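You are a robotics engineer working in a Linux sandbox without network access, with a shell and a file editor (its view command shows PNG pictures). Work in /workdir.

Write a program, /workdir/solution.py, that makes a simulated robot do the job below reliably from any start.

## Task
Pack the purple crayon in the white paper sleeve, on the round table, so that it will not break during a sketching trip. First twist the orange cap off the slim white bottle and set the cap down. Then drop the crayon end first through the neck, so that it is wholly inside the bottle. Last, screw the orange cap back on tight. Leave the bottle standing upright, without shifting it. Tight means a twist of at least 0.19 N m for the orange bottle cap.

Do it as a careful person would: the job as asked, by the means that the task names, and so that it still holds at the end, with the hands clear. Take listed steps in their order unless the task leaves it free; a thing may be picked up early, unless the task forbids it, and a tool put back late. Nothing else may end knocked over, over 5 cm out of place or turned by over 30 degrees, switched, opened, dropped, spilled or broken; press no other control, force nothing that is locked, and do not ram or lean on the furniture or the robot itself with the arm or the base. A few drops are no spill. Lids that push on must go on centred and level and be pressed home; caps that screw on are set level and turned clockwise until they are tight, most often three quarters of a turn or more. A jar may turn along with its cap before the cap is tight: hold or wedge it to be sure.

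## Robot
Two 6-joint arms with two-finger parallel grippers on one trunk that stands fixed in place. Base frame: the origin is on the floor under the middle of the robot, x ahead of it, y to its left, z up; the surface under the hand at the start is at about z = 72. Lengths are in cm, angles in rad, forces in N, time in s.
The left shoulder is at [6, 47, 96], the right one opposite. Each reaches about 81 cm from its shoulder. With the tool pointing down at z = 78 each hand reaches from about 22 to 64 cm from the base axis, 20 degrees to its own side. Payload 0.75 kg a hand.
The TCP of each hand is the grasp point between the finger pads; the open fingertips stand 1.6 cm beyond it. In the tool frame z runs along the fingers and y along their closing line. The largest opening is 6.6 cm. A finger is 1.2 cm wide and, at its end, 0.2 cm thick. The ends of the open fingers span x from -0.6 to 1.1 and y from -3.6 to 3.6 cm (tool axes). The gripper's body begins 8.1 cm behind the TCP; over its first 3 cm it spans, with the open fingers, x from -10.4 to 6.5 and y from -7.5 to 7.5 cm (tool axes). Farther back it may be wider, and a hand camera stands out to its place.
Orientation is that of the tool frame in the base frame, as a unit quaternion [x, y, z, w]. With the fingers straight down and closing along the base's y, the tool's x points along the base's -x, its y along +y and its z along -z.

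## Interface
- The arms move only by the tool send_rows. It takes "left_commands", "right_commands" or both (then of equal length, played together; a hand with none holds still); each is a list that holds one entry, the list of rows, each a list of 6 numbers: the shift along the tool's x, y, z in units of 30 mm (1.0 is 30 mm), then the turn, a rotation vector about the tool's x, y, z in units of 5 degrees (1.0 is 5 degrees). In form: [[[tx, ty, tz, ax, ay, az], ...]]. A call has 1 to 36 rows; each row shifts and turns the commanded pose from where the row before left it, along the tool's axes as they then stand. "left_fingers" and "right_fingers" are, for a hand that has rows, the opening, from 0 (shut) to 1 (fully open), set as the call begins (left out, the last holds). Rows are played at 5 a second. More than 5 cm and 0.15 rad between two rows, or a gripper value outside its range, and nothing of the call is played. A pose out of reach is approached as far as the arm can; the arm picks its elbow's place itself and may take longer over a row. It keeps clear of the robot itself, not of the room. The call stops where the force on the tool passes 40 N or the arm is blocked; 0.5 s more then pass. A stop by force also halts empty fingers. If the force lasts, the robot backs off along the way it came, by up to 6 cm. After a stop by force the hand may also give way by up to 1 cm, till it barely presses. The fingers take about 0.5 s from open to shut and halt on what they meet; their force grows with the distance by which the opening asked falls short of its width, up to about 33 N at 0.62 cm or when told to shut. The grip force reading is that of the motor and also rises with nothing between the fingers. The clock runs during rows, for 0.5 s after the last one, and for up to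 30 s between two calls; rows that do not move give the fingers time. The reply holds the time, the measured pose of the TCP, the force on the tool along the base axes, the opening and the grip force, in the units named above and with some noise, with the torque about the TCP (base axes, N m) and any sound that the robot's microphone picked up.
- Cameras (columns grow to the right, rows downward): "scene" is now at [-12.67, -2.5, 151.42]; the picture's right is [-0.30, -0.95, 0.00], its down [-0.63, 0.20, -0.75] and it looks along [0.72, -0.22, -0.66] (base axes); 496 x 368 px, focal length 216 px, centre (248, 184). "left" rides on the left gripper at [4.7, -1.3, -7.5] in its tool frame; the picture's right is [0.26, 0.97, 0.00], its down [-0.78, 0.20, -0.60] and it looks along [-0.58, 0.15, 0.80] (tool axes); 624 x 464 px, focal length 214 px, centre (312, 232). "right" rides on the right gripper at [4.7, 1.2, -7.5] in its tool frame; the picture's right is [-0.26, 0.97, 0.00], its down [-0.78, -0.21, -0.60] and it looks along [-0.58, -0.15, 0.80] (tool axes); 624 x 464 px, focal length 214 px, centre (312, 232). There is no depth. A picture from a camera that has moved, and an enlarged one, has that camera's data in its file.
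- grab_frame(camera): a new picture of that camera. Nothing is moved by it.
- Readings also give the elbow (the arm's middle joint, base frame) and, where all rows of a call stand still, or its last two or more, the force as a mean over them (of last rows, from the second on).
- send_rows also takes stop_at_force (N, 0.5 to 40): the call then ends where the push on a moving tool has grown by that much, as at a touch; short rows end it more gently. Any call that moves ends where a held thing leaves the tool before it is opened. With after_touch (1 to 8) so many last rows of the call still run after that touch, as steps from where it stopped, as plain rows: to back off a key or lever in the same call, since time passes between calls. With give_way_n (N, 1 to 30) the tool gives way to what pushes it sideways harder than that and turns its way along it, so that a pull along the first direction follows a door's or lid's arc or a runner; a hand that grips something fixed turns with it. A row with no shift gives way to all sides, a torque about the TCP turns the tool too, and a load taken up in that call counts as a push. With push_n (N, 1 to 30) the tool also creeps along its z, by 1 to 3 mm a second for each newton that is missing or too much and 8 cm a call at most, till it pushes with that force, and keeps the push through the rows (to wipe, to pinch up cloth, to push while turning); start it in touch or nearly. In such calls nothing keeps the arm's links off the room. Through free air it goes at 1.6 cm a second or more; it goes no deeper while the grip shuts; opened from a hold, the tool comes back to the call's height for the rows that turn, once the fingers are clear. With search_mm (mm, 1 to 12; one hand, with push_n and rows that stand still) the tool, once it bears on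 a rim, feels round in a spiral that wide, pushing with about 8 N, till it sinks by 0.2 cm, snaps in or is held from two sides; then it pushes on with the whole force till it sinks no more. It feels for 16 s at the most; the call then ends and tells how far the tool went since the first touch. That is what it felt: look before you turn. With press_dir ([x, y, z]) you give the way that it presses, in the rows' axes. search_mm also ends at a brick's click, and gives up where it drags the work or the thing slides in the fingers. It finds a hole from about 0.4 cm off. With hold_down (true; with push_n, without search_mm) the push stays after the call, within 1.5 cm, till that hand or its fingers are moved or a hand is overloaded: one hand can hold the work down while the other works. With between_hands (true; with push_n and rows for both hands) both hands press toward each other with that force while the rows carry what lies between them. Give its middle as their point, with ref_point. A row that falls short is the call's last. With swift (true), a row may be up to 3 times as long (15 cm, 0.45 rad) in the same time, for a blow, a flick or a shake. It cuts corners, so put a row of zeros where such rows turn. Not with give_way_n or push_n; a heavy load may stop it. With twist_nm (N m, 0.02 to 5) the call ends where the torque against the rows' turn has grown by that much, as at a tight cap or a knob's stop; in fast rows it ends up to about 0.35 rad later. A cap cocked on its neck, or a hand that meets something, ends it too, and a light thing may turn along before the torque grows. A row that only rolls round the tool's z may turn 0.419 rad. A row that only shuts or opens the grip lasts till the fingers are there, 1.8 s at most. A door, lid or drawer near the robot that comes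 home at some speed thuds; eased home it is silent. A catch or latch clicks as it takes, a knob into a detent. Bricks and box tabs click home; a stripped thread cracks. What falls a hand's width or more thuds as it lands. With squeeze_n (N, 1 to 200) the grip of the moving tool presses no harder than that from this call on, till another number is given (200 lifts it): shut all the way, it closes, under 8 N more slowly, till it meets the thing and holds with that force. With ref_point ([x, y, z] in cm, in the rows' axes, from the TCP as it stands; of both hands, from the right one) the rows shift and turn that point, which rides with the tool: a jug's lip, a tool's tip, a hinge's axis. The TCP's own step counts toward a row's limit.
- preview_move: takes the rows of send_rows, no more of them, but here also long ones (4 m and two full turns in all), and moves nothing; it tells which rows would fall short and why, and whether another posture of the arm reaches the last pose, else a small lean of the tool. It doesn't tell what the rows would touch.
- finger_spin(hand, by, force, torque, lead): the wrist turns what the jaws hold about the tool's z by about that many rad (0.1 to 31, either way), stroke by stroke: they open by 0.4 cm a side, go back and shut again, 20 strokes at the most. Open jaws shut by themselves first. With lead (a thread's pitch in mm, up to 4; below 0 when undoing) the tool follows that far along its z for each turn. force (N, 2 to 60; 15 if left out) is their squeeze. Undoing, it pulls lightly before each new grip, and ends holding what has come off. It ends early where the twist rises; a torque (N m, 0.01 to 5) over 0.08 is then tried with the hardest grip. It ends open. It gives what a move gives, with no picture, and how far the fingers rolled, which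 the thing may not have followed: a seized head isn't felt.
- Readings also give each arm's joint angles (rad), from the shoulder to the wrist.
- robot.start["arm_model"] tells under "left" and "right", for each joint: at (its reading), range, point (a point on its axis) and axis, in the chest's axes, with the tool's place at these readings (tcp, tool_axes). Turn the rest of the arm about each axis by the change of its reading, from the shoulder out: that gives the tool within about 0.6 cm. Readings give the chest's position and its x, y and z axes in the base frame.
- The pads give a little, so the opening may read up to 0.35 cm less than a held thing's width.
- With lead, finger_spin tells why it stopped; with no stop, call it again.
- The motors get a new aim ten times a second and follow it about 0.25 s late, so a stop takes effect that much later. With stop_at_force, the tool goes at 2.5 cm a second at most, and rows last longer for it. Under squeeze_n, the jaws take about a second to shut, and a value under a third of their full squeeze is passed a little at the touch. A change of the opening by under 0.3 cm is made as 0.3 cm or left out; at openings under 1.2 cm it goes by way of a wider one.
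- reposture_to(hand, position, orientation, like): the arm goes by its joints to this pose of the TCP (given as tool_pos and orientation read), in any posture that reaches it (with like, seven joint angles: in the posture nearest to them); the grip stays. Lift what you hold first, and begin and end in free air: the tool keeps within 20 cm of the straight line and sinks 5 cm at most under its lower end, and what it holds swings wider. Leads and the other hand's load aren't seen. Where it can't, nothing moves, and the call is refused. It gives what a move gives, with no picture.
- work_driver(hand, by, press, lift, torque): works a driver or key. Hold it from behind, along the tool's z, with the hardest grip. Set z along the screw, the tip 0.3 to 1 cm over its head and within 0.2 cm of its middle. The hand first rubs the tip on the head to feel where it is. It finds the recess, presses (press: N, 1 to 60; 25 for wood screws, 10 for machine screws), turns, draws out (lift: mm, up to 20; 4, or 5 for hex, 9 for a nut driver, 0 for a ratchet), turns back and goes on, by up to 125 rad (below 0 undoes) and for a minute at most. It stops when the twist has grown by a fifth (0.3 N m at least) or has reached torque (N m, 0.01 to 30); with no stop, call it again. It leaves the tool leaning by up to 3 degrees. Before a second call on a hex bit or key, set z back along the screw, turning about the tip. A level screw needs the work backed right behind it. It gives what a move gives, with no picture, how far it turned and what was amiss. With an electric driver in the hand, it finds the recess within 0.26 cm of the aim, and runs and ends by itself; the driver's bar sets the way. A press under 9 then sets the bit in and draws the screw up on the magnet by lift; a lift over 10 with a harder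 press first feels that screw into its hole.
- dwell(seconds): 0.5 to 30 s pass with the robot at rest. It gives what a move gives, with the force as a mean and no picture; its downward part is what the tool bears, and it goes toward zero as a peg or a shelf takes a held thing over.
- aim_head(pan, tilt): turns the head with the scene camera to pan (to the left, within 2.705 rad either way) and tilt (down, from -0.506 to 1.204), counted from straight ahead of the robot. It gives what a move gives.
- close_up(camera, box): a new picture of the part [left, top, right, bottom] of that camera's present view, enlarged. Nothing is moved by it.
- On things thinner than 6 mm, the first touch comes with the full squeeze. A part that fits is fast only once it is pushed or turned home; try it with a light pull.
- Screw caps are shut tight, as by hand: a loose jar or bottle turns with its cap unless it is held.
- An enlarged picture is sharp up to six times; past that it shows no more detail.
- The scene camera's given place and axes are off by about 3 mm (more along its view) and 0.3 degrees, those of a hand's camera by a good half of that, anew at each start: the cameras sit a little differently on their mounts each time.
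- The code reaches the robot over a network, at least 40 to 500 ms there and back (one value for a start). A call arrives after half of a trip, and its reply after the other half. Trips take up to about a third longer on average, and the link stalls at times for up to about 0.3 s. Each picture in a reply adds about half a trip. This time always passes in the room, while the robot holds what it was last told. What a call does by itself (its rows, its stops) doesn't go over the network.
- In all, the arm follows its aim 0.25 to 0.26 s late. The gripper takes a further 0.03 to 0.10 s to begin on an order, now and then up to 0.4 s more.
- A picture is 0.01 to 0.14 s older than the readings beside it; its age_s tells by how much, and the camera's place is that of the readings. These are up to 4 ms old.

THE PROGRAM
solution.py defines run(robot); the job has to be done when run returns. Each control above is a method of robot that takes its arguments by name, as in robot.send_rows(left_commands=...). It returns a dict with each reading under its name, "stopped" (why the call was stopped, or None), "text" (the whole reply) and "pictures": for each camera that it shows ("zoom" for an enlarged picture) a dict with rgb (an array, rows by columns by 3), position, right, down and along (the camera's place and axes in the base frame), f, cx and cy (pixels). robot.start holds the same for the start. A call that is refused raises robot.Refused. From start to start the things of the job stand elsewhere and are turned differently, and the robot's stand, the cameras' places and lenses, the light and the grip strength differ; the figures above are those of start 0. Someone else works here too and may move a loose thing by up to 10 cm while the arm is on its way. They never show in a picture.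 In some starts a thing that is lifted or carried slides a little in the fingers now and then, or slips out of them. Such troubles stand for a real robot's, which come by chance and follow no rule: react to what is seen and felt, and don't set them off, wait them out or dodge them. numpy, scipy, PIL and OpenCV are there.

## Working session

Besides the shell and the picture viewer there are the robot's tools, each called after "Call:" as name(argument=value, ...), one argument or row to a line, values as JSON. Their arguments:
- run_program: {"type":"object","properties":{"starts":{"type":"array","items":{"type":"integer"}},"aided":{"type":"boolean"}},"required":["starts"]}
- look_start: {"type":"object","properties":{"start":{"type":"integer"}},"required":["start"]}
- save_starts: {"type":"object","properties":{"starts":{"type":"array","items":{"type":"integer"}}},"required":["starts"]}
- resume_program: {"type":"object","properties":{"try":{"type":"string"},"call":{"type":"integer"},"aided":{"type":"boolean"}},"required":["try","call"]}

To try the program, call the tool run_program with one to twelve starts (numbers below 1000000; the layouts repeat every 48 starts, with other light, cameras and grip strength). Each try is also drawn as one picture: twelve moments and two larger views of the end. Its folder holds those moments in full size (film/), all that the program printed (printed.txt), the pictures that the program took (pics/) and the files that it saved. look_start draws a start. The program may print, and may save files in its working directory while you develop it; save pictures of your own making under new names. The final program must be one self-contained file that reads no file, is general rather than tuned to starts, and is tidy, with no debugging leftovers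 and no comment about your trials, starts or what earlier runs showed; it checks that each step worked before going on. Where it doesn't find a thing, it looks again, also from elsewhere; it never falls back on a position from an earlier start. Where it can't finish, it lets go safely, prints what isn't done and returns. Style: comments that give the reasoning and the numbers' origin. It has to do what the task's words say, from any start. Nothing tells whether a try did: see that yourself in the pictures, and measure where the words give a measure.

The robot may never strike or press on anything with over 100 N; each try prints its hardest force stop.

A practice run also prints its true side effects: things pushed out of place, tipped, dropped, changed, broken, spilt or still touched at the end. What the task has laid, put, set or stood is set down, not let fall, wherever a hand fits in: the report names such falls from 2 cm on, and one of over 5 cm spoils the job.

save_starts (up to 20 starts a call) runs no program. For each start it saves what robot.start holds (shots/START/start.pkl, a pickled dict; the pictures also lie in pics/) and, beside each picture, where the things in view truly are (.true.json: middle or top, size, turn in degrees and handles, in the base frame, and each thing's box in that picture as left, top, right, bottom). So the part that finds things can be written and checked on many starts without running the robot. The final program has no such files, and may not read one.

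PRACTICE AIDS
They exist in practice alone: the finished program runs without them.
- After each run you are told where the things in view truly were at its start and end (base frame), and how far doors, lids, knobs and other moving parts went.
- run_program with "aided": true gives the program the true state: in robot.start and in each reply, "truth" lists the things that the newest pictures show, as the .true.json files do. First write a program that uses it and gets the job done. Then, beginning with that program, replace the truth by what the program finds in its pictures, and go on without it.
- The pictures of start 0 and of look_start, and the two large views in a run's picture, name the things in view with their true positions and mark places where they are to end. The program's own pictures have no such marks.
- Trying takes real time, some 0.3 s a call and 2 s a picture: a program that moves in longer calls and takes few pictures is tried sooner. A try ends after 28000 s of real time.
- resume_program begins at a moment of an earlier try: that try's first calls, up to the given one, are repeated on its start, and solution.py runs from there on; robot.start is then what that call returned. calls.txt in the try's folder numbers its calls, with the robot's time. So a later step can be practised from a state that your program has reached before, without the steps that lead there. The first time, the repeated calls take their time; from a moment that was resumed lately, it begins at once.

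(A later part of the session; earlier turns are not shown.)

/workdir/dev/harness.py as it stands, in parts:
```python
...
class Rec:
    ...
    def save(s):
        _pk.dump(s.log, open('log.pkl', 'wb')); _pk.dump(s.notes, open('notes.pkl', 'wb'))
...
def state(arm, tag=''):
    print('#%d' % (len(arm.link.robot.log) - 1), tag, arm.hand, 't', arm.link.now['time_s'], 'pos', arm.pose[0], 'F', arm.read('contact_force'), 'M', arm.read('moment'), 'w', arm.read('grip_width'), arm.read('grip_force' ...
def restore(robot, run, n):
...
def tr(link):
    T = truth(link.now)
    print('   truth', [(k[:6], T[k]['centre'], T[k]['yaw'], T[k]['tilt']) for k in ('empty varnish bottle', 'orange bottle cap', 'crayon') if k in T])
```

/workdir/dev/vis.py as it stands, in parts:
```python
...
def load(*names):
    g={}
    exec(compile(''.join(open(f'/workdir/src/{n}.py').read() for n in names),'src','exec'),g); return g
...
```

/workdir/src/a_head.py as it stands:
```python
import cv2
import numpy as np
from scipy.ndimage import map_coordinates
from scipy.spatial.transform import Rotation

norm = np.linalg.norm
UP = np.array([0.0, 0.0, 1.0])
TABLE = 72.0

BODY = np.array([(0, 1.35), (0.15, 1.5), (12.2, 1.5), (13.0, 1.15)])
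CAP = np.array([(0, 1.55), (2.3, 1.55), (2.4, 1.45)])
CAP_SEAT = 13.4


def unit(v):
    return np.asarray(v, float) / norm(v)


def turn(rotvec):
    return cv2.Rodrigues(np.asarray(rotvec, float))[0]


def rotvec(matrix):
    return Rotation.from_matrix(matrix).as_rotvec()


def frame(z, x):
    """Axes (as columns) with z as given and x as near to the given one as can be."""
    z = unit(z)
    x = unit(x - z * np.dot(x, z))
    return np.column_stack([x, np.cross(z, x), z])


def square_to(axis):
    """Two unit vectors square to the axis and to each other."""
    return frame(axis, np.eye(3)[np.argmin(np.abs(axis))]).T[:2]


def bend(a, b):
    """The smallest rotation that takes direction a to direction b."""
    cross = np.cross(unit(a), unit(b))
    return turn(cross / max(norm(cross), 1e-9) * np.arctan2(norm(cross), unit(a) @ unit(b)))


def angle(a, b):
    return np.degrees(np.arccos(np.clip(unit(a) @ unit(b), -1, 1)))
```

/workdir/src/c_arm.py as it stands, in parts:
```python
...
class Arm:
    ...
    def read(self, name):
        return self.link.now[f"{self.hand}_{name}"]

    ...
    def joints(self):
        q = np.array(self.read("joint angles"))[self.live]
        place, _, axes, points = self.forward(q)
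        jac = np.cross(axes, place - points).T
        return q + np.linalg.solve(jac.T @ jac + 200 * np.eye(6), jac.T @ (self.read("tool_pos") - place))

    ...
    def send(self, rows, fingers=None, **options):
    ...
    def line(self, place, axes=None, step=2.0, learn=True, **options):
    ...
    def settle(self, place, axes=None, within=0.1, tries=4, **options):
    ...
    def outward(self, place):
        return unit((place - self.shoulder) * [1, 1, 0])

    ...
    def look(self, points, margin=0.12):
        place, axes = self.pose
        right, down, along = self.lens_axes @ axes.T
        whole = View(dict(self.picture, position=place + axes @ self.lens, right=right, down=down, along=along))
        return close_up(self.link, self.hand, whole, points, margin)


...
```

View /workdir/m.png

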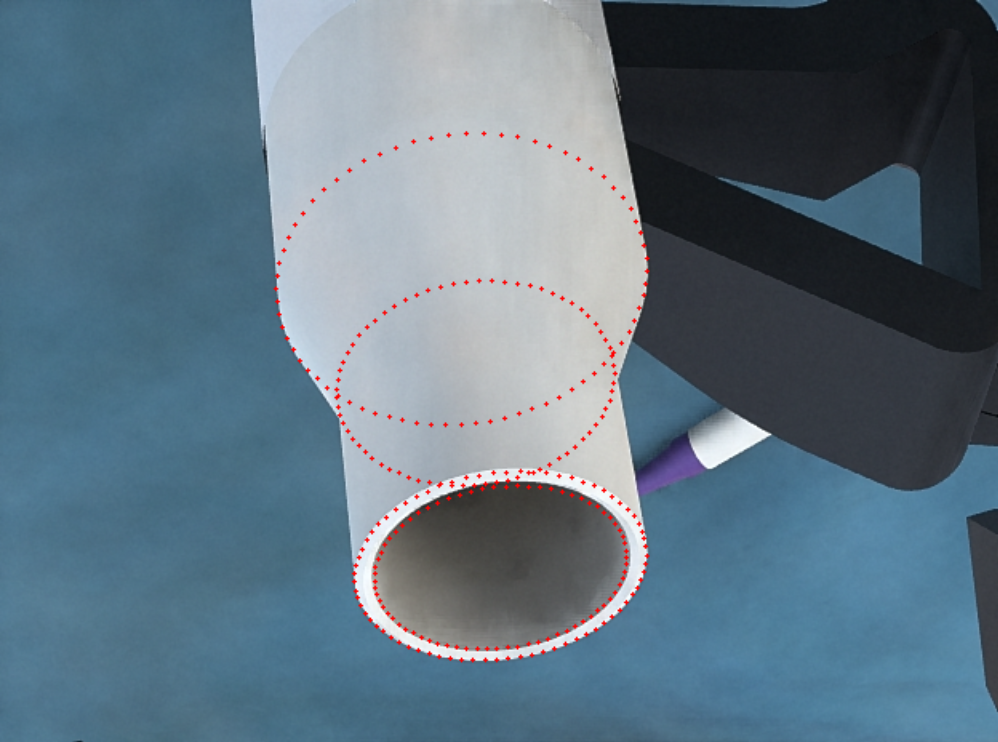

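```bash
cd /workdir && cat lay.py; python lay.py; cat start0/pics/000_scene.true.json 2>/dev/null | head -5; cat runs/007_start13/printed.txt | tail -5; python - <<'E'
import pickle,numpy as np
s=pickle.load(open('shots/13/start.pkl','rb'))
print(s.keys()); print(s['arm_model']['right']); print(s['text'])
E
```

```text
import json,pickle,sys,glob,os
import numpy as np
for s in sorted(int(d) for d in os.listdir('shots')):
    th={}
    for c in ('scene','left','right'):
        for t in json.load(open(f'shots/{s}/pics/000_{c}.true.json'))['things']:
            th.setdefault(t['name'],t); 
    b=np.array(th['empty varnish bottle']['centre'][:2]); c=np.array(th['crayon']['centre'][:2])
    R=np.array([6,-47]);L=np.array([6,47])
    n=np.linalg.norm
    oth=[(round(n(np.array(t['centre'][:2])-b)),round(n(np.array(t['centre'][:2])-c)),k) for k,t in th.items() if k not in('empty varnish bottle','crayon','orange bottle cap')]
    print(s,'bottle',b,'dR %.1f dL %.1f'%(n(b-R),n(b-L)),'crayon',c,th['crayon']['yaw'],'dR %.1f dL %.1f'%(n(c-R),n(c-L)),'b-c %.1f'%n(b-c),th.get('white bottle cap',{}).get('centre'),min(oth) if oth else '')
0 bottle [ 54.2 -12.2] dR 59.4 dL 76.3 crayon [39.4  1.5] 23.0 dR 58.9 dL 56.4 b-c 20.2 [30.0, -40.0, 73.1] (37, 43, 'white bottle cap')
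1 bottle [ 38.5 -16.3] dR 44.7 dL 71.2 crayon [ 53.  -12.5] -70.0 dR 58.3 dL 75.8 b-c 15.0 [33.5, -43.6, 73.1] (28, 37, 'white bottle cap')
2 bottle [ 41.4 -22.6] dR 43.0 dL 78.1 crayon [36.6 10.5] 81.0 dR 65.1 dL 47.6 b-c 33.4 [30.0, -40.0, 73.1] (21, 51, 'white bottle cap')
3 bottle [ 58.6 -25.4] dR 56.9 dL 89.5 crayon [49.1  6.8] -151.0 dR 68.9 dL 58.9 b-c 33.6 [33.5, -43.6, 73.1] (31, 53, 'white bottle cap')
4 bottle [ 38.8 -19.6] dR 42.7 dL 74.2 crayon [40.7  4.8] -97.0 dR 62.3 dL 54.6 b-c 24.5 None (33, 22, 'narrow white paintbrush')
5 bottle [36.3 -7.4] dR 49.9 dL 62.3 crayon [49.4  8.6] -103.0 dR 70.5 dL 57.9 b-c 20.7 [30.0, -40.0, 73.1] (32, 13, 'narrow white paintbrush')
6 bottle [55.2 -7.2] dR 63.3 dL 73.2 crayon [52.  -0.9] 68.0 dR 65.1 dL 66.4 b-c 7.1 [30.0, -40.0, 73.1] (41, 45, 'white bottle cap')
7 bottle [ 53.1 -13.8] dR 57.6 dL 76.9 crayon [ 42.  -12.4] -130.0 dR 49.9 dL 69.5 b-c 11.2 [26.4, -43.6, 73.1] (21, 28, 'black round paintbrush')
8 bottle [ 53.5 -15.4] dR 57.1 dL 78.4 crayon [45.2 15.4] -115.0 dR 73.7 dL 50.4 b-c 31.9 [30.0, -40.0, 73.1] (28, 18, 'narrow white paintbrush')
9 bottle [ 39.  -15.7] dR 45.5 dL 70.9 crayon [31.5  7.2] -150.0 dR 59.9 dL 47.3 b-c 24.1 None (35, 31, 'narrow white paintbrush')
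10 bottle [ 36.7 -15.6] dR 43.9 dL 69.7 crayon [49.6  2.8] -30.0 dR 66.2 dL 62.1 b-c 22.5 [30.0, -47.1, 73.1] (32, 13, 'narrow white paintbrush')
11 bottle [42.6 -4.4] dR 56.2 dL 63.1 crayon [41.4  9. ] -36.0 dR 66.3 dL 51.9 b-c 13.5 [30.0, -40.0, 73.1] (25, 21, 'narrow white paintbrush')
12 bottle [37.6 -6.2] dR 51.6 dL 61.9 crayon [51.1 -4.6] -75.0 dR 61.9 dL 68.5 b-c 13.6 [30.0, -40.0, 73.1] (35, 41, 'white bottle cap')
13 bottle [ 41.5 -10.8] dR 50.7 dL 67.8 crayon [48.8  3. ] -17.0 dR 65.8 dL 61.4 b-c 15.6 None 
14 bottle [ 46.6 -23.1] dR 47.1 dL 81.0 crayon [42.9 -9.3] -17.0 dR 52.8 dL 67.3 b-c 14.3 [30.0, -40.0, 73.1] (24, 33, 'white bottle cap')
15 bottle [43.6  7.9] dR 66.5 dL 54.2 crayon [35.6 19.9] 107.0 dR 73.2 dL 40.1 b-c 14.4 [54.5, -12.1, 73.1] (23, 37, 'white bottle cap')
16 bottle [ 47.  -26.9] dR 45.7 dL 84.5 crayon [40.4  5.2] -135.0 dR 62.5 dL 54.1 b-c 32.8 [26.4, -43.6, 73.1] (23, 56, 'tube cap')
17 bottle [ 44.5 -10.5] dR 53.1 dL 69.2 crayon [32.9 -6.2] -58.0 dR 48.9 dL 59.6 b-c 12.4 [26.4, -43.6, 73.1] (23, 29, 'narrow white paintbrush')
18 bottle [ 56.4 -24.7] dR 55.1 dL 87.6 crayon [50.2  5.9] 136.0 dR 68.9 dL 60.4 b-c 31.2 None 
19 bottle [ 36.3 -16. ] dR 43.3 dL 69.9 crayon [45.2  4. ] -52.0 dR 64.3 dL 58.2 b-c 21.9 [33.5, -43.6, 73.1] (28, 49, 'white bottle cap')
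20 bottle [55.9 -9.8] dR 62.2 dL 75.6 crayon [36.1 -5.4] -148.0 dR 51.3 dL 60.4 b-c 20.3 [33.5, -43.6, 73.1] (41, 38, 'white bottle cap')
21 bottle [ 47.9 -16.8] dR 51.6 dL 76.3 crayon [56.6 -4.6] -154.0 dR 66.0 dL 72.3 b-c 15.0 [30.0, -40.0, 73.1] (29, 44, 'white bottle cap')
22 bottle [ 33.7 -10.5] dR 45.8 dL 63.8 crayon [43.7 -0.8] 30.0 dR 59.6 dL 60.9 b-c 13.9 [30.0, -40.0, 73.1] (30, 42, 'white bottle cap')
23 bottle [ 56.6 -12.5] dR 61.2 dL 78.1 crayon [38.1  7.1] -179.0 dR 62.9 dL 51.2 b-c 27.0 [30.0, -40.0, 73.1] (38, 48, 'white bottle cap')
24 bottle [ 43.7 -20.8] dR 45.9 dL 77.6 crayon [42.6 10.4] 154.0 dR 68.1 dL 51.8 b-c 31.2 [30.0, -40.0, 73.1] (24, 52, 'white bottle cap')
25 bottle [ 40.7 -22.3] dR 42.6 dL 77.5 crayon [44.1 -4. ] 51.0 dR 57.5 dL 63.7 b-c 18.6 None (43, 26, 'wide orange flat paintbrush')
26 bottle [ 50.2 -17. ] dR 53.4 dL 77.8 crayon [ 36.4 -11. ] 130.0 dR 47.1 dL 65.5 b-c 15.0 [30.0, -47.1, 73.1] (24, 30, 'narrow white paintbrush')
27 bottle [ 49.4 -19.2] dR 51.5 dL 79.2 crayon [52.5  5.3] -77.0 dR 70.0 dL 62.5 b-c 24.7 [30.0, -40.0, 73.1] (28, 51, 'white bottle cap')
28 bottle [ 34.9 -19.3] dR 40.0 dL 72.3 crayon [31.7 -5. ] 64.0 dR 49.2 dL 58.0 b-c 14.7 [30.0, -40.0, 73.1] (21, 35, 'white bottle cap')
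29 bottle [ 34.2 -18. ] dR 40.5 dL 70.9 crayon [28.9 -3.2] 75.0 dR 49.4 dL 55.2 b-c 15.7 None (35, 32, 'narrow white paintbrush')
30 bottle [ 61.1 -18.5] dR 62.0 dL 85.6 crayon [42.9 10.1] -142.0 dR 68.0 dL 52.2 b-c 33.9 [33.5, -43.6, 73.1] (37, 55, 'white bottle cap')
31 bottle [52.4 -3.6] dR 63.5 dL 68.7 crayon [30.6  8.4] 43.0 dR 60.6 dL 45.8 b-c 24.9 [30.0, -40.0, 73.1] (43, 48, 'white bottle cap')
32 bottle [44.1 -3.5] dR 57.8 dL 63.3 crayon [37.6 -6.8] -48.0 dR 51.1 dL 62.4 b-c 7.3 [30.0, -40.0, 73.1] (23, 30, 'narrow white paintbrush')
33 bottle [50.4 -1.1] dR 63.9 dL 65.5 crayon [40.5  9.3] -130.0 dR 66.0 dL 51.1 b-c 14.4 None (17, 22, 'narrow white paintbrush')
#93 down right t 154.1 pos [ 38.7  -23.71  73.73] F [4.6, 4.3, 9.0] M [-0.1, 0.65, 0.01] w 2.92 33.4 q [0.618, 0.595, 0.0, 1.892, 0.005, 0.648, -0.007]
   truth [('empty ', [41.5, -11.0, 79.8], -142.0, 1), ('orange', [38.9, -23.2, 73.5], -40.0, 4), ('crayon', [48.8, 3.0, 72.4], -17.0, 0)]
#95 down right t 157.0 pos [ 38.7  -23.7   73.74] F [-5.6, -4.5, 10.7] M [0.08, 0.39, 0.1] w 2.92 32.5 q [0.618, 0.593, 0.0, 1.897, 0.005, 0.641, -0.016]
   truth [('empty ', [41.5, -11.0, 79.8], -142.0, 1), ('orange', [38.9, -23.2, 73.5], -40.0, 5), ('crayon', [48.8, 3.0, 72.4], -17.0, 0)]
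   truth [('empty ', [41.5, -11.0, 79.8], -142.0, 1), ('orange', [39.1, -23.3, 73.2], -40.0, 0), ('crayon', [48.8, 3.0, 72.4], -17.0, 0)]
dict_keys(['stopped', 'text', 'time_s', 'left_tool_pos', 'left_orientation', 'left_contact_force', 'left_moment', 'left_grip_width', 'left_grip_force', 'left_joint angles', 'left_elbow', 'right_tool_pos', 'right_orientation', 'right_contact_force', 'right_moment', 'right_grip_width', 'right_grip_force', 'right_joint angles', 'right_elbow', 'chest position', 'chest axes', 'head pan, tilt', 'pictures', 'arm_model'])
{'at': [0.85451, -0.02426, 0.0, 1.309, -0.00035, 1.8675, 0.85329], 'range': [[-3.05433, 3.05433], [-1.81514, 1.22173], [0.0, 0.0], [0.03491, 3.10669], [-3.05433, 3.05433], [-1.8326, 2.19911], [-3.05433, 3.05433]], 'point': [[6.0, -47.0, -4.8], [6.0, -47.0, 0.0], [6.0, -47.0, 0.0], [9.43, -43.06, 30.14], [22.03, -28.59, 35.78], [28.33, -21.35, 38.6], [28.26, -21.44, 28.13]], 'axis': [[0.0, 0.0, 1.0], [-0.7543, 0.6566, 0.0], [0.0, 0.0, 0.0], [-0.7543, 0.6566, 0.0], [0.6299, 0.7236, 0.2822], [-0.7542, 0.6566, -0.0003], [-0.0067, -0.0082, -0.9999]], 'slides': [False, False, False, False, False, False, False], 'tcp': [28.2, -21.51, 18.63], 'tool_axes': [[-1.0, -0.0003, 0.0059], [-0.0003, 1.0, -0.0082], [-0.0059, -0.0082, -0.9999]]}
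time_s: 0.0
left_tool_pos: [28.55, 5.32, 108.81]
left_orientation: [0.001, 1.0, 0.006, -0.004]
left_contact_force: [-0.8, 1.1, -0.2]
left_moment: [-0.02, 0.0, -0.03]
left_grip_width: 6.6
left_grip_force: 0.1
left_joint angles: [1.075, 0.475, 0.0, 0.799, 0.002, 1.883, 1.073]
left_elbow: [14.99, 30.32, 120.0]
right_tool_pos: [28.19, -21.51, 114.62]
right_orientation: [0.0, 1.0, -0.004, -0.003]
right_contact_force: [-0.2, -0.1, 0.8]
right_moment: [0.03, 0.0, 0.0]
right_grip_width: 6.6
right_grip_force: 0.1
right_joint angles: [0.855, -0.024, 0.0, 1.309, 0.0, 1.868, 0.853]
right_elbow: [9.4, -43.11, 126.09]
chest position: [0.01, 0.02, 95.99]
chest axes: [[1.0, 0.0, 0.0], [0.0, 1.0, 0.0], [0.0, 0.0, 1.0]]
head pan, tilt: [-0.251, 0.787]
```

```bash
cd /workdir && head -60 runs/006_start13/printed.txt | cut -c1-230; cat dev/edges.py; grep -n "spin" -A3 runs/005_start13/printed.txt | cut -c1-400 | head -20
```

```text
#30 0 right t 54.3 pos [ 41.49 -11.06  86.96] F [-0.2, -1.1, -0.9] M [0.03, 0.13, -0.02] w 6.6 0.1 q [0.782, 0.621, 0.0, 1.288, 0.024, 1.237, -0.023]
  #31 preview_move None ['every row is in reach']
every row is in reach
  #32 preview_move None ['every row is in reach']
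every row is in reach
#33 back right t 58.4 pos [ 41.56 -10.98  87.03] F [-4.4, -6.7, -4.5] M [0.21, -0.03, -0.05] w 4.5 0.0 q [0.784, 0.621, 0.0, 1.286, 0.024, 1.234, 2.803]
   truth [('empty ', [41.5, -10.9, 79.7], -142.0, 0), ('orange', [41.5, -10.9, 86.8], -142.0, 0), ('crayon', [48.8, 3.0, 72.4], -17.0, 0)]
#35 grip right t 61.3 pos [ 41.58 -10.96  87.07] F [1.4, 0.1, 0.1] M [-0.09, 0.19, -0.01] w 2.93 33.1 q [0.784, 0.621, 0.0, 1.285, 0.023, 1.234, 2.803]
#36 turn right t 62.8 pos [ 41.57 -10.94  87.08] F [-3.4, -2.7, 0.1] M [0.09, -0.08, -0.4] w 2.93 33.2 q [0.784, 0.621, 0.0, 1.285, 0.024, 1.234, 2.731]
#37 turn right t 64.3 pos [ 41.56 -10.94  87.09] F [2.2, 3.5, -0.1] M [-0.11, 0.02, -0.34] w 2.93 32.9 q [0.784, 0.621, 0.0, 1.285, 0.024, 1.234, 2.625]
#38 turn right t 65.8 pos [ 41.55 -10.93  87.1 ] F [3.5, 4.5, -0.4] M [-0.14, 0.08, -0.25] w 2.93 33.7 q [0.784, 0.621, 0.0, 1.285, 0.026, 1.234, 2.52]
#39 turn right t 67.3 pos [ 41.53 -10.93  87.11] F [0.2, 0.2, 0.3] M [0.11, -0.15, -0.06] w 2.93 33.4 q [0.784, 0.621, 0.0, 1.285, 0.026, 1.236, 2.302]
#40 turn right t 69.0 pos [ 41.5  -10.91  87.14] F [-7.0, -7.8, -0.3] M [0.24, -0.18, -0.08] w 2.93 32.8 q [0.784, 0.621, 0.0, 1.285, 0.026, 1.237, 1.803]
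#41 turn right t 70.9 pos [ 41.53 -10.96  87.17] F [-3.2, -3.3, -1.2] M [0.12, -0.1, -0.08] w 2.93 32.8 q [0.784, 0.62, 0.0, 1.285, 0.024, 1.239, 1.011]
   truth [('empty ', [41.7, -10.7, 79.7], -141.0, 1), ('orange', [41.6, -10.8, 86.9], -40.0, 1), ('crayon', [48.8, 3.0, 72.4], -17.0, 0)]
#43 turn right t 73.4 pos [ 41.61 -11.08  87.18] F [-4.8, -5.6, -0.5] M [-0.04, -0.31, 0.0] w 2.93 32.9 q [0.782, 0.62, 0.0, 1.283, 0.023, 1.243, 0.206]
   truth [('empty ', [41.8, -10.7, 79.6], -141.0, 1), ('orange', [41.7, -10.7, 86.9], 6.0, 1), ('crayon', [48.8, 3.0, 72.4], -17.0, 0)]
#45 turn right t 76.0 pos [ 41.73 -11.14  87.21] F [2.4, 1.5, 0.4] M [-0.35, 0.06, -0.05] w 2.93 32.5 q [0.78, 0.62, 0.0, 1.283, 0.019, 1.241, -0.798]
   truth [('empty ', [41.7, -10.7, 79.6], -141.0, 0), ('orange', [41.7, -10.7, 86.9], 64.0, 0), ('crayon', [48.8, 3.0, 72.4], -17.0, 0)]
#47 turn right t 78.8 pos [ 41.73 -11.13  87.25] F [-5.0, -7.8, -3.7] M [0.36, -0.26, -0.12] w 2.93 32.6 q [0.78, 0.62, 0.0, 1.281, 0.019, 1.241, -1.789]
   truth [('empty ', [41.6, -10.8, 79.6], -141.0, 0), ('orange', [41.5, -10.8, 87.0], 121.0, 0), ('crayon', [48.8, 3.0, 72.4], -17.0, 0)]
#49 turn right t 81.4 pos [ 41.68 -11.    87.29] F [6.4, 5.5, 0.1] M [0.06, -0.1, -0.01] w 2.92 33.1 q [0.782, 0.62, 0.0, 1.281, 0.023, 1.239, -2.793]
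   truth [('empty ', [41.5, -10.8, 79.6], -141.0, 1), ('orange', [41.4, -10.8, 87.0], -180.0, 0), ('crayon', [48.8, 3.0, 72.4], -17.0, 0)]
#50  left t 81.4 pos [ 40.62 -11.75  79.47] F [-0.4, 2.3, -0.3] M [0.0, 0.07, 0.04] w 2.7 33.0 q [1.047, 1.049, 0.0, 1.382, 0.049, -0.677, -0.037]
   truth [('empty ', [41.5, -10.9, 79.6], -141.0, 1), ('orange', [41.4, -10.8, 87.0], -180.0, 1), ('crayon', [48.8, 3.0, 72.4], -17.0, 0)]
#53 back right t 89.2 pos [ 41.53 -10.94  87.33] F [1.8, 1.2, -0.2] M [-0.18, 0.07, 0.11] w 4.52 0.1 q [0.784, 0.618, 0.0, 1.283, 0.026, 1.241, 2.789]
   truth [('empty ', [41.5, -10.9, 79.7], -141.0, 1), ('orange', [41.4, -10.9, 87.1], -180.0, 1), ('crayon', [48.8, 3.0, 72.4], -17.0, 0)]
#55 grip right t 92.1 pos [ 41.53 -10.93  87.34] F [4.9, 2.9, 0.2] M [-0.1, 0.26, -0.03] w 2.96 32.6 q [0.784, 0.618, 0.0, 1.283, 0.024, 1.241, 2.796]
#56 turn right t 93.6 pos [ 41.53 -10.92  87.35] F [-3.1, -3.6, 0.3] M [0.18, -0.15, -0.03] w 2.96 32.9 q [0.784, 0.618, 0.0, 1.283, 0.024, 1.241, 2.7]
#57 turn right t 95.1 pos [ 41.54 -10.91  87.37] F [-2.7, -3.3, -0.2] M [0.03, -0.04, -0.03] w 2.96 33.2 q [0.784, 0.618, 0.0, 1.283, 0.024, 1.241, 2.602]
#58 turn right t 96.6 pos [ 41.55 -10.9   87.38] F [1.0, -0.3, 1.1] M [0.08, -0.04, -0.04] w 2.96 32.8 q [0.784, 0.618, 0.0, 1.281, 0.024, 1.241, 2.499]
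#59 turn right t 98.1 pos [ 41.53 -10.93  87.38] F [-1.5, -2.9, -0.3] M [0.04, 0.01, -0.07] w 2.96 32.8 q [0.784, 0.618, 0.0, 1.281, 0.024, 1.243, 2.302]
#60 turn right t 99.8 pos [ 41.48 -10.94  87.4 ] F [-6.7, -7.0, -2.4] M [0.33, -0.17, -0.02] w 2.96 33.1 q [0.784, 0.618, 0.0, 1.281, 0.026, 1.246, 1.796]
#61 turn right t 101.7 pos [ 41.58 -10.93  87.42] F [-0.5, -1.2, -1.1] M [0.18, -0.12, -0.07] w 2.96 32.9 q [0.784, 0.618, 0.0, 1.281, 0.024, 1.243, 1.002]
   truth [('empty ', [41.7, -10.8, 79.7], -141.0, 1), ('orange', [41.7, -10.7, 87.2], -80.0, 1), ('crayon', [48.8, 3.0, 72.4], -17.0, 0)]
#63 turn right t 104.2 pos [ 41.54 -11.02  87.41] F [-3.9, -5.9, 0.8] M [0.22, -0.21, -0.04] w 2.96 32.5 q [0.784, 0.616, 0.0, 1.281, 0.023, 1.248, 0.199]
   truth [('empty ', [41.7, -10.8, 79.7], -141.0, 1), ('orange', [41.6, -10.7, 87.2], -34.0, 1), ('crayon', [48.8, 3.0, 72.4], -17.0, 0)]
#65 turn right t 106.9 pos [ 41.57 -11.07  87.43] F [-4.1, -4.4, -1.0] M [0.27, -0.26, -0.03] w 2.96 32.9 q [0.782, 0.616, 0.0, 1.279, 0.021, 1.25, -0.799]
   truth [('empty ', [41.7, -10.8, 79.7], -141.0, 2), ('orange', [41.5, -10.7, 87.2], 24.0, 1), ('crayon', [48.8, 3.0, 72.4], -17.0, 0)]
#67 turn right t 109.6 pos [ 41.53 -11.08  87.39] F [5.1, 5.4, 0.2] M [-0.24, 0.1, 0.01] w 2.96 32.7 q [0.782, 0.616, 0.0, 1.283, 0.021, 1.248, -1.798]
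   truth [('empty ', [41.5, -10.9, 79.7], -142.0, 2), ('orange', [41.3, -10.7, 87.2], 81.0, 1), ('crayon', [48.8, 3.0, 72.4], -17.0, 0)]
#69 turn right t 112.3 pos [ 41.46 -10.99  87.52] F [-8.3, -6.4, -2.7] M [0.35, -0.17, -0.07] w 2.95 33.1 q [0.784, 0.616, 0.0, 1.279, 0.026, 1.251, -2.801]
   truth [('empty ', [41.5, -11.0, 79.7], -142.0, 2), ('orange', [41.3, -10.8, 87.3], 138.0, 0), ('crayon', [48.8, 3.0, 72.4], -17.0, 0)]
#70  left t 112.3 pos [ 40.53 -11.86  79.6 ] F [-0.1, 0.3, -1.1] M [0.05, 0.05, 0.09] w 2.7 32.7 q [1.049, 1.047, 0.0, 1.381, 0.047, -0.679, -0.038]
   truth [('empty ', [41.5, -11.0, 79.8], -142.0, 2), ('orange', [41.3, -10.8, 87.1], 136.0, 2), ('crayon', [48.8, 3.0, 72.4], -17.0, 0)]
import pickle,sys,numpy as np
np.set_printoptions(linewidth=220,suppress=True)
for run in sys.argv[1:]:
  for n in pickle.load(open(f'/workdir/runs/{run}/notes.pkl','rb')):
    if n[1]!='edge': continue
    i,_,h,q0,qp,q1,side,lead,q,learn,le=n
    f=lambda a:(a*1000).round().astype(int)
    print(i,h[0],'want',f(q1-q0),'short',f(q1-q),'edge',f(q1+lead-q),side)
31:  #33 finger_spin the arm has no room for the strokes ['fingers rolled: -2.688', 'strokes: 6', 'stopped: the arm has no room for the strokes']
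32-#33 spun right t 100.9 pos [ 41.3  -10.97  87.13] F [0.4, -2.3, 0.8] M [0.19, 0.17, -0.05] w 2.99 23.1 q [0.796, 0.613, 0.0, 1.299, -0.002, 1.227, -3.063]
33-#33  left t 100.9 pos [ 40.62 -11.74  79.36] F [-1.5, 0.2, -0.4] M [-0.16, -0.04, 0.1] w 2.65 32.8 q [1.047, 1.047, 0.0, 1.382, 0.051, -0.668, -0.042]
34-{'empty varnish bottle': {'name': 'empty varnish bottle', 'centre': [41.4, -10.7, 79.5], 'size': [3.0, 3.0, 15.0], 'yaw': -143.0, 'tilt': 1, 'foot_top_z': [72.0, 87.1]}, 'crayon': {'name': 'crayon', 'centre': [48.8, 3.0, 72.4], 'size': [9.2, 0.8, 0.8], 'yaw': -17.0, 'tilt': 0, 'foot_top_z': [72.0, 72.8]}, 'orange bottle cap': {'name': 'orange bottle cap', 'centre': [41.3, -10.6, 86.8], 'size': 
```

```bash
cd /workdir && python - <<'E'
import re
s=open('src/a_head.py').read()
s=s.replace("BODY = np.array([(0, 1.35), (0.15, 1.5), (12.2, 1.5), (13.0, 1.15)])","BODY = np.array([(0, 1.35), (0.15, 1.5), (12.2, 1.5), (13.2, 1.1)])\nNECK = np.array([(13.2, 1.1), (15.0, 1.1)])")
open('src/a_head.py','w').write(s)
E
cat > dev/e6.py <<'E'

def roll(arm,by,rise=0,rate=0.3,**o):
    p,R=arm.aim; n=int(abs(by)/rate)+1
    rows=[[0,0,-rise/3/n,0,0,float(np.degrees(by/n)/5)] for i in range(n)]+[[0.]*6]*2
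    arm.aim=p-R[:,2]*rise,R@turn([0,0,by])
    return arm.send(rows,**o)
def run(robot):
    robot=Rec(robot)
    try:
        link,L,R=restore(robot,'007_start13',74)
        b=np.array([41.5,-10.8,72])
        def peek(tag):
            state(R,tag); R.look([b,b+17*UP],0.05); tr(link)
        p,Rr=R.pose
        peek('start')
        # deliberately off-centre
        side=np.cross(UP,R.outward(b))
        R.settle(p+0.45*side,Rr); peek('off')
        for z in (88.9,88.5,88.1,87.7,87.3):
            R.line(np.append((p+0.45*side)[:2],z),Rr,step=0.2,learn=False); peek('down')
        for off in (0.3,0.15,0):
            R.line(np.append((p+off*side)[:2],87.2),Rr,step=0.2,learn=False); peek('centre')
        state(L)
        for by in (.5,.5,.5,.5,.5,.5,.4,.4,.3,.3,.2,.2,.2,.2,.2,.2):
            roll(R,by,rise=-by*0.05); peek('turn')
            if R.read('moment')[2]>0.3: break
        state(L)
    finally: robot.save()
E
cat src/a_head.py src/b_vision.py src/c_arm.py dev/harness.py dev/e6.py > solution.py
```

```text
(no output)
```

Call:
resume_program(
  try="007_start13",
  call=74,
  aided=true,
)

```text
start 13: the program ran to its end; ended at 193 s after 54 calls; force stops 0; side effects: varnish bottle is still touched; varnish bottle/cap is still touched; picture: runs/008_start13/film.png
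truly, at the start (base frame, cm): empty varnish bottle middle [41.5, -10.8, 79.5], turned -142.0 degrees; crayon middle [48.8, 3.0, 72.4], turned -17.0 degrees; orange bottle cap middle [41.5, -10.8, 86.6], turned -142.0 degrees
truly, at the end (base frame, cm): empty varnish bottle middle [41.5, -10.9, 79.7], turned -142.0 degrees; crayon middle [48.8, 3.0, 72.4], turned -17.0 degrees; orange bottle cap middle [41.5, -10.9, 87.0], turned 174.0 degrees; narrow white paintbrush middle [65.7, 7.6, 79.2], turned -157.0 degrees; dark putty eraser middle [72.5, -6.4, 72.9]; red brush pot middle [66.7, 9.0, 77.0], turned -135.0 degrees; wide white paintbrush middle [68.7, 7.6, 79.3], turned -138.0 degrees; black round paintbrush middle [70.6, 4.9, 84.4], turned -153.0 degrees; fine round paintbrush middle [70.8, 6.0, 83.2], turned -130.0 degrees; white bottle cap middle [33.5, -43.6, 73.1], turned -135.0 degrees; capped round paintbrush middle [71.9, 6.4, 85.7], turned -147.0 degrees; linseed oil bottle middle [76.3, -16.3, 79.1], turned -170.0 degrees; orange round paintbrush middle [72.1, 8.5, 84.0], turned -142.0 degrees; small dark flat paintbrush middle [70.0, 12.4, 81.7], turned -114.0 degrees; medium flat paintbrush middle [70.7, 11.4, 82.1], turned -99.0 degrees; dark flat paintbrush middle [70.5, 13.2, 83.5], turned -115.0 degrees
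 0)]
#113 turn right t 177.2 pos [ 41.63 -10.84  87.49] F [-8.7, -7.9, 1.1] M [0.24, -0.08, 0.02] w 2.93 32.8 q [0.784, 0.623, 0.0, 1.267, 0.026, 1.255, 1.299]
   truth [('empty ', [41.7, -10.8, 79.7], -142.0, 1), ('orange', [41.7, -10.7, 87.2], -100.0, 1), ('crayon', [48.8, 3.0, 72.4], -17.0, 0)]
#115 turn right t 179.5 pos [ 41.6  -10.9   87.33] F [5.8, 7.2, 4.4] M [-0.32, 0.29, 0.09] w 2.93 32.7 q [0.782, 0.623, 0.0, 1.271, 0.028, 1.251, 1.595]
   truth [('empty ', [41.7, -10.8, 79.7], -142.0, 0), ('orange', [41.7, -10.8, 87.1], -117.0, 0), ('crayon', [48.8, 3.0, 72.4], -17.0, 0)]
#117 turn right t 181.5 pos [ 41.56 -10.91  87.29] F [2.4, 3.4, 3.1] M [-0.02, 0.17, 0.07] w 2.93 32.8 q [0.782, 0.623, 0.0, 1.272, 0.028, 1.251, 1.791]
   truth [('empty ', [41.6, -10.8, 79.7], -142.0, 0), ('orange', [41.6, -10.8, 87.0], -129.0, 0), ('crayon', [48.8, 3.0, 72.4], -17.0, 0)]
#119 turn right t 183.7 pos [ 41.53 -10.91  87.27] F [-8.1, -7.3, -0.2] M [0.4, -0.18, 0.03] w 2.93 33.0 q [0.782, 0.625, 0.0, 1.272, 0.028, 1.251, 1.995]
   truth [('empty ', [41.6, -10.8, 79.7], -142.0, 0), ('orange', [41.5, -10.9, 87.0], -140.0, 0), ('crayon', [48.8, 3.0, 72.4], -17.0, 0)]
#121 turn right t 185.8 pos [ 41.53 -10.92  87.28] F [-8.8, -8.7, -1.9] M [0.33, -0.16, 0.04] w 2.93 33.0 q [0.782, 0.625, 0.0, 1.272, 0.028, 1.253, 2.19]
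   truth [('empty ', [41.5, -10.9, 79.7], -142.0, 0), ('orange', [41.5, -10.9, 87.0], -151.0, 0), ('crayon', [48.8, 3.0, 72.4], -17.0, 0)]
#123 turn right t 187.8 pos [ 41.56 -10.91  87.27] F [-3.8, -4.5, 2.4] M [0.26, -0.04, 0.04] w 2.93 33.2 q [0.782, 0.625, 0.0, 1.272, 0.028, 1.251, 2.393]
   truth [('empty ', [41.5, -10.9, 79.7], -142.0, 0), ('orange', [41.5, -10.9, 87.0], -163.0, 0), ('crayon', [48.8, 3.0, 72.4], -17.0, 0)]
#125 turn right t 189.9 pos [ 41.58 -10.92  87.26] F [2.0, 2.2, 2.2] M [-0.18, 0.18, 0.09] w 2.93 32.7 q [0.782, 0.625, 0.0, 1.271, 0.026, 1.251, 2.59]
   truth [('empty ', [41.5, -10.9, 79.7], -142.0, 0), ('orange', [41.5, -10.9, 87.0], -174.0, 0), ('crayon', [48.8, 3.0, 72.4], -17.0, 0)]
#127 turn right t 192.0 pos [ 41.59 -10.94  87.26] F [-6.7, -5.8, 0.3] M [0.33, -0.18, 0.05] w 2.93 33.4 q [0.782, 0.625, 0.0, 1.272, 0.026, 1.251, 2.793]
   truth [('empty ', [41.5, -10.9, 79.7], -142.0, 0), ('orange', [41.5, -10.9, 87.0], 174.0, 0), ('crayon', [48.8, 3.0, 72.4], -17.0, 0)]
#128  left t 192.0 pos [ 40.57 -11.82  79.53] F [-0.6, 0.0, -0.7] M [0.0, -0.01, 0.01] w 2.68 33.3 q [1.047, 1.049, 0.0, 1.381, 0.047, -0.679, -0.042]
```

```bash
cd /workdir && head -50 runs/008_start13/printed.txt | cut -c1-170 | sed "s/, ('crayon.*//"
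```

```text
#74 start right t 120.6 pos [ 41.63 -10.93  89.27] F [3.9, 3.7, -0.9] M [-0.1, -0.03, 0.02] w 2.93 32.5 q [0.782, 0.607, 0.0, 1.234, 0.026, 1.311, -2.801]
   truth [('empty ', [41.5, -11.0, 79.8], -142.0, 2), ('orange', [41.4, -10.8, 89.0], 135.0, 0)
    settle right [0.09 0.17 0.02] [ 0.38 -0.38 -0.13]
    settle right [ 0.07 -0.02 -0.12] [ 0.18 -0.17 -0.04]
    settle right [-0.04 -0.13 -0.08] [-0.18  0.19 -0.03]
    settle right [0.09 0.12 0.04] [ 0.21 -0.34  0.01]
#79 off right t 129.0 pos [ 41.4  -10.49  89.31] F [0.8, 1.2, 0.6] M [0.31, -0.17, -0.04] w 2.93 33.0 q [0.791, 0.607, 0.0, 1.234, 0.024, 1.306, -2.791]
   truth [('empty ', [41.5, -11.0, 79.8], -142.0, 2), ('orange', [41.2, -10.4, 89.0], 135.0, 0)
#81 down right t 131.9 pos [ 41.26 -10.67  88.91] F [-11.1, -12.8, -2.9] M [0.34, -0.16, -0.04] w 2.93 33.2 q [0.789, 0.607, 0.0, 1.244, 0.028, 1.3, -2.796]
   truth [('empty ', [41.4, -11.0, 79.6], -142.0, 1), ('orange', [41.0, -10.6, 88.7], 135.0, 0)
#83 down right t 134.8 pos [ 41.38 -10.59  88.78] F [8.0, 7.5, 5.9] M [-0.32, 0.23, 0.05] w 2.93 33.4 q [0.791, 0.609, 0.0, 1.246, 0.026, 1.29, -2.794]
   truth [('empty ', [41.5, -10.8, 79.5], -142.0, 1), ('orange', [41.1, -10.4, 88.5], 135.0, 0)
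#85 down right t 137.9 pos [ 41.54 -10.49  88.73] F [-5.6, -5.7, 5.3] M [0.08, -0.28, -0.04] w 2.93 33.3 q [0.791, 0.609, 0.0, 1.248, 0.024, 1.278, -2.794]
   truth [('empty ', [41.6, -10.8, 79.5], -141.0, 1), ('orange', [41.3, -10.3, 88.5], 135.0, 1)
#87 down right t 141.4 pos [ 41.59 -10.48  88.7 ] F [0.3, 0.7, 9.4] M [-0.08, -0.4, 0.02] w 2.93 33.0 q [0.789, 0.606, 0.0, 1.255, 0.024, 1.267, -2.794]
   truth [('empty ', [41.6, -10.7, 79.5], -141.0, 1), ('orange', [41.3, -10.3, 88.5], 135.0, 1)
#89 down right t 145.3 pos [ 41.55 -10.57  88.42] F [-5.7, -7.9, 7.0] M [0.15, -0.29, 0.0] w 2.93 32.9 q [0.789, 0.604, 0.0, 1.267, 0.024, 1.255, -2.794]
   truth [('empty ', [41.6, -10.7, 79.5], -142.0, 1), ('orange', [41.3, -10.4, 88.2], 135.0, 1)
#91 centre right t 149.1 pos [ 41.6  -10.56  88.42] F [-1.2, -0.3, 11.9] M [-0.39, 0.3, -0.05] w 2.93 32.7 q [0.789, 0.607, 0.0, 1.262, 0.024, 1.26, -2.798]
   truth [('empty ', [41.6, -10.7, 79.5], -142.0, 1), ('orange', [41.3, -10.4, 88.2], 135.0, 1)
#93 centre right t 152.8 pos [ 41.59 -10.67  88.42] F [-8.9, -7.9, 5.4] M [0.02, -0.17, -0.02] w 2.93 33.1 q [0.785, 0.607, 0.0, 1.264, 0.026, 1.262, -2.8]
   truth [('empty ', [41.6, -10.7, 79.5], -142.0, 0), ('orange', [41.4, -10.5, 88.2], 135.0, 1)
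#95 centre right t 156.5 pos [ 41.67 -10.68  88.41] F [-15.0, -13.2, 4.3] M [0.07, -0.37, 0.0] w 2.93 32.1 q [0.785, 0.607, 0.0, 1.264, 0.026, 1.258, -2.803]
   truth [('empty ', [41.6, -10.7, 79.5], -142.0, 0), ('orange', [41.4, -10.5, 88.2], 135.0, 1)
#96  left t 156.5 pos [ 40.73 -11.66  79.35] F [0.3, 0.2, -2.2] M [0.17, 0.2, 0.08] w 2.69 32.7 q [1.045, 1.051, 0.0, 1.381, 0.049, -0.675, -0.037]
#97 turn right t 158.9 pos [ 41.86 -10.91  87.9 ] F [-0.5, -0.8, 4.3] M [-0.24, 0.04, 0.08] w 2.93 33.0 q [0.78, 0.618, 0.0, 1.262, 0.023, 1.26, -2.306]
   truth [('empty ', [41.6, -10.8, 79.5], -142.0, 0), ('orange', [41.6, -10.7, 87.7], 106.0, 0)
#99 turn right t 161.2 pos [ 41.8  -10.93  87.77] F [-6.4, -6.9, 1.1] M [0.18, -0.33, 0.07] w 2.93 33.1 q [0.78, 0.62, 0.0, 1.265, 0.023, 1.257, -1.806]
   truth [('empty ', [41.6, -10.8, 79.5], -142.0, 0), ('orange', [41.6, -10.6, 87.5], 78.0, 0)
#101 turn right t 163.4 pos [ 41.8  -10.95  87.7 ] F [1.1, 0.4, 3.8] M [-0.2, 0.11, 0.04] w 2.93 33.1 q [0.78, 0.62, 0.0, 1.265, 0.023, 1.257, -1.309]
   truth [('empty ', [41.6, -10.8, 79.6], -142.0, 1), ('orange', [41.6, -10.6, 87.5], 49.0, 0)
#103 turn right t 165.8 pos [ 41.76 -11.    87.65] F [-4.3, -4.8, 0.7] M [0.11, -0.29, 0.06] w 2.93 33.2 q [0.78, 0.62, 0.0, 1.267, 0.023, 1.257, -0.808]
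   truth [('empty ', [41.6, -10.8, 79.6], -142.0, 1), ('orange', [41.7, -10.6, 87.4], 20.0, 0)
#105 turn right t 168.0 pos [ 41.73 -10.99  87.62] F [-6.6, -7.5, 1.1] M [0.05, -0.25, 0.07] w 2.93 33.2 q [0.78, 0.621, 0.0, 1.267, 0.024, 1.258, -0.305]
   truth [('empty ', [41.7, -10.8, 79.6], -142.0, 1), ('orange', [41.7, -10.6, 87.4], -8.0, 0)
#107 turn right t 170.3 pos [ 41.68 -10.96  87.58] F [-4.2, -5.5, 2.5] M [-0.14, -0.05, 0.08] w 2.93 32.9 q [0.78, 0.621, 0.0, 1.267, 0.026, 1.258, 0.195]
   truth [('empty ', [41.7, -10.8, 79.6], -142.0, 1), ('orange', [41.8, -10.6, 87.3], -37.0, 1)
#109 turn right t 172.6 pos [ 41.63 -10.94  87.53] F [-4.5, -5.9, 2.3] M [0.07, 0.11, -0.01] w 2.93 33.4 q [0.782, 0.621, 0.0, 1.269, 0.024, 1.257, 0.597]
   truth [('empty ', [41.7, -10.8, 79.6], -142.0, 1), ('orange', [41.8, -10.6, 87.3], -60.0, 1)
#111 turn right t 174.9 pos [ 41.62 -10.9   87.51] F [-9.5, -10.9, 0.8] M [0.17, 0.01, -0.02] w 2.93 32.6 q [0.782, 0.623, 0.0, 1.267, 0.024, 1.257, 0.997]
   truth [('empty ', [41.7, -10.8, 79.6], -142.0, 1), ('orange', [41.7, -10.7, 87.3], -83.0, 1)
#113 turn right t 177.2 pos [ 41.63 -10.84  87.49] F [-8.7, -7.9, 1.1] M [0.24, -0.08, 0.02] w 2.93 32.8 q [0.784, 0.623, 0.0, 1.267, 0.026, 1.255, 1.299]
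   truth [('empty ', [41.7, -10.8, 79.7], -142.0, 1), ('orange', [41.7, -10.7, 87.2], -100.0, 1)
#115 turn right t 179.5 pos [ 41.6  -10.9   87.33] F [5.8, 7.2, 4.4] M [-0.32, 0.29, 0.09] w 2.93 32.7 q [0.782, 0.623, 0.0, 1.271, 0.028, 1.251, 1.595]
   truth [('empty ', [41.7, -10.8, 79.7], -142.0, 0), ('orange', [41.7, -10.8, 87.1], -117.0, 0)
#117 turn right t 181.5 pos [ 41.56 -10.91  87.29] F [2.4, 3.4, 3.1] M [-0.02, 0.17, 0.07] w 2.93 32.8 q [0.782, 0.623, 0.0, 1.272, 0.028, 1.251, 1.791]
   truth [('empty ', [41.6, -10.8, 79.7], -142.0, 0), ('orange', [41.6, -10.8, 87.0], -129.0, 0)
#119 turn right t 183.7 pos [ 41.53 -10.91  87.27] F [-8.1, -7.3, -0.2] M [0.4, -0.18, 0.03] w 2.93 33.0 q [0.782, 0.625, 0.0, 1.272, 0.028, 1.251, 1.995]
   truth [('empty ', [41.6, -10.8, 79.7], -142.0, 0), ('orange', [41.5, -10.9, 87.0], -140.0, 0)
#121 turn right t 185.8 pos [ 41.53 -10.92  87.28] F [-8.8, -8.7, -1.9] M [0.33, -0.16, 0.04] w 2.93 33.0 q [0.782, 0.625, 0.0, 1.272, 0.028, 1.253, 2.19]
```

```bash
cd /workdir && cat > dev/e7.py <<'E'

def roll(arm,by,rise=0,rate=0.3,**o):
    p,R=arm.aim; n=int(abs(by)/rate)+1
    rows=[[0,0,-rise/3/n,0,0,float(np.degrees(by/n)/5)] for i in range(n)]+[[0.]*6]*2
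    arm.aim=p-R[:,2]*rise,R@turn([0,0,by])
    return arm.send(rows,**o)
def run(robot):
    robot=Rec(robot)
    try:
        link,L,R=restore(robot,'008_start13',128)
        b=np.array([41.5,-10.8,72])
        def peek(tag):
            state(R,tag); R.look([b,b+17*UP],0.05); tr(link)
        R.send([[0.]*6]*3,fingers=4.5); peek('open')
        roll(R,-2.8-R.joints[5]); peek('back')
        R.send([[0.]*6]*6,fingers=0,squeeze_n=30); peek('grip')
        print('aim',R.aim[0])
        r=roll(R,5.6,rise=-0.25,rate=0.1,twist_nm=0.1); peek('twist'); print(r['text'])
        R.send([[0.]*6]*3); state(R,'rest')
        for i in range(24):
            roll(R,0.05); state(R,'turn')
            if i%4==3: peek(''); state(L)
        state(L)
    finally: robot.save()
E
cat src/a_head.py src/b_vision.py src/c_arm.py dev/harness.py dev/e7.py > solution.py
```

```text
(no output)
```

Call:
resume_program(
  try="008_start13",
  call=128,
  aided=true,
)

```text
start 13: the program ran to its end; ended at 252 s after 39 calls; force stops 0; side effects: varnish bottle is still touched; picture: runs/009_start13/film.png
truly, at the start (base frame, cm): empty varnish bottle middle [41.5, -10.8, 79.5], turned -142.0 degrees; crayon middle [48.8, 3.0, 72.4], turned -17.0 degrees; orange bottle cap middle [41.5, -10.8, 86.6], turned -142.0 degrees
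truly, at the end (base frame, cm): empty varnish bottle middle [41.2, -10.4, 79.6], turned -165.0 degrees; crayon middle [48.8, 3.0, 72.4], turned -17.0 degrees; orange bottle cap middle [22.3, -21.1, 73.6], turned -175.0 degrees; narrow white paintbrush middle [65.7, 7.6, 79.2], turned -157.0 degrees; dark putty eraser middle [72.5, -6.4, 72.9]; red brush pot middle [66.7, 9.0, 77.0], turned -135.0 degrees; wide white paintbrush middle [68.7, 7.6, 79.3], turned -138.0 degrees; black round paintbrush middle [70.6, 4.9, 84.4], turned -153.0 degrees; fine round paintbrush middle [70.8, 6.0, 83.2], turned -130.0 degrees; white bottle cap middle [33.5, -43.6, 73.1], turned -135.0 degrees; capped round paintbrush middle [71.9, 6.4, 85.7], turned -147.0 degrees; linseed oil bottle middle [76.3, -16.3, 79.1], turned -170.0 degrees; orange round paintbrush middle [72.1, 8.5, 84.0], turned -142.0 degrees; medium flat paintbrush middle [70.7, 11.4, 82.1], turned -99.0 degrees; small dark flat paintbrush middle [70.0, 12.4, 81.7], turned -114.0 degrees; dark flat paintbrush middle [70.5, 13.2, 83.5], turned -115.0 degrees
ge', [22.3, -21.1, 73.6], -175.0, 90), ('crayon', [48.8, 3.0, 72.4], -17.0, 0)]
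#157  left t 237.7 pos [ 40.67 -11.74  79.41] F [-0.2, -0.8, 0.3] M [-0.04, -0.08, -0.22] w 2.53 33.3 q [1.045, 1.051, 0.0, 1.381, 0.045, -0.679, -0.035]
#158 turn right t 239.8 pos [ 41.99 -10.87  88.12] F [-2.0, -1.0, -0.2] M [0.46, -0.01, 0.33] w 0.58 32.7 q [0.778, 0.614, 0.0, 1.262, 0.023, 1.255, -1.958]
#159 turn right t 241.3 pos [ 42.02 -10.87  88.13] F [-0.6, -1.3, 0.5] M [0.43, 0.0, 0.28] w 0.58 33.1 q [0.778, 0.614, 0.0, 1.26, 0.021, 1.255, -1.908]
#160 turn right t 242.8 pos [ 42.03 -10.88  88.14] F [-2.1, -0.7, 0.9] M [0.39, -0.03, 0.27] w 0.59 33.1 q [0.778, 0.614, 0.0, 1.26, 0.021, 1.255, -1.855]
#161 turn right t 244.3 pos [ 42.05 -10.88  88.12] F [2.7, 2.2, 2.4] M [0.26, 0.11, 0.26] w 0.59 33.3 q [0.778, 0.614, 0.0, 1.26, 0.019, 1.255, -1.801]
#161  right t 244.3 pos [ 42.05 -10.88  88.12] F [2.7, 2.2, 2.4] M [0.26, 0.11, 0.26] w 0.59 33.3 q [0.778, 0.614, 0.0, 1.26, 0.019, 1.255, -1.801]
   truth [('empty ', [41.2, -10.4, 79.6], -165.0, 10), ('orange', [22.3, -21.1, 73.6], -175.0, 90), ('crayon', [48.8, 3.0, 72.4], -17.0, 0)]
#162  left t 244.3 pos [ 40.6  -11.76  79.41] F [-0.8, -1.0, -0.2] M [-0.1, -0.09, -0.25] w 2.53 33.1 q [1.047, 1.051, 0.0, 1.381, 0.045, -0.679, -0.033]
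#163 turn right t 246.4 pos [ 42.07 -10.9   88.13] F [2.5, 1.9, 2.5] M [0.29, 0.04, 0.23] w 0.58 32.7 q [0.778, 0.614, 0.0, 1.26, 0.017, 1.255, -1.756]
#164 turn right t 247.9 pos [ 42.13 -10.9   88.14] F [-1.9, -1.4, -0.1] M [0.42, -0.43, 0.35] w 0.58 32.9 q [0.778, 0.614, 0.0, 1.26, 0.019, 1.253, -1.712]
#165 turn right t 249.3 pos [ 42.13 -10.92  88.14] F [7.6, 6.6, 3.9] M [0.19, 0.15, 0.36] w 0.6 32.9 q [0.778, 0.614, 0.0, 1.26, 0.017, 1.253, -1.663]
#166 turn right t 250.8 pos [ 42.1  -10.97  88.16] F [-9.0, -9.3, 0.1] M [0.4, -0.44, 0.4] w 0.58 33.2 q [0.778, 0.614, 0.0, 1.26, 0.017, 1.257, -1.614]
#166  right t 250.8 pos [ 42.1  -10.97  88.16] F [-9.0, -9.3, 0.1] M [0.4, -0.44, 0.4] w 0.58 33.2 q [0.778, 0.614, 0.0, 1.26, 0.017, 1.257, -1.614]
   truth [('empty ', [41.2, -10.4, 79.6], -165.0, 10), ('orange', [22.3, -21.1, 73.6], -175.0, 90), ('crayon', [48.8, 3.0, 72.4], -17.0, 0)]
#167  left t 250.8 pos [ 40.51 -11.82  79.42] F [-1.7, -1.7, 0.5] M [0.02, 0.04, -0.29] w 2.53 33.0 q [1.049, 1.051, 0.0, 1.381, 0.044, -0.679, -0.035]
#167  left t 250.8 pos [ 40.51 -11.82  79.42] F [-1.7, -1.7, 0.5] M [0.02, 0.04, -0.29] w 2.53 33.0 q [1.049, 1.051, 0.0, 1.381, 0.044, -0.679, -0.035]
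```

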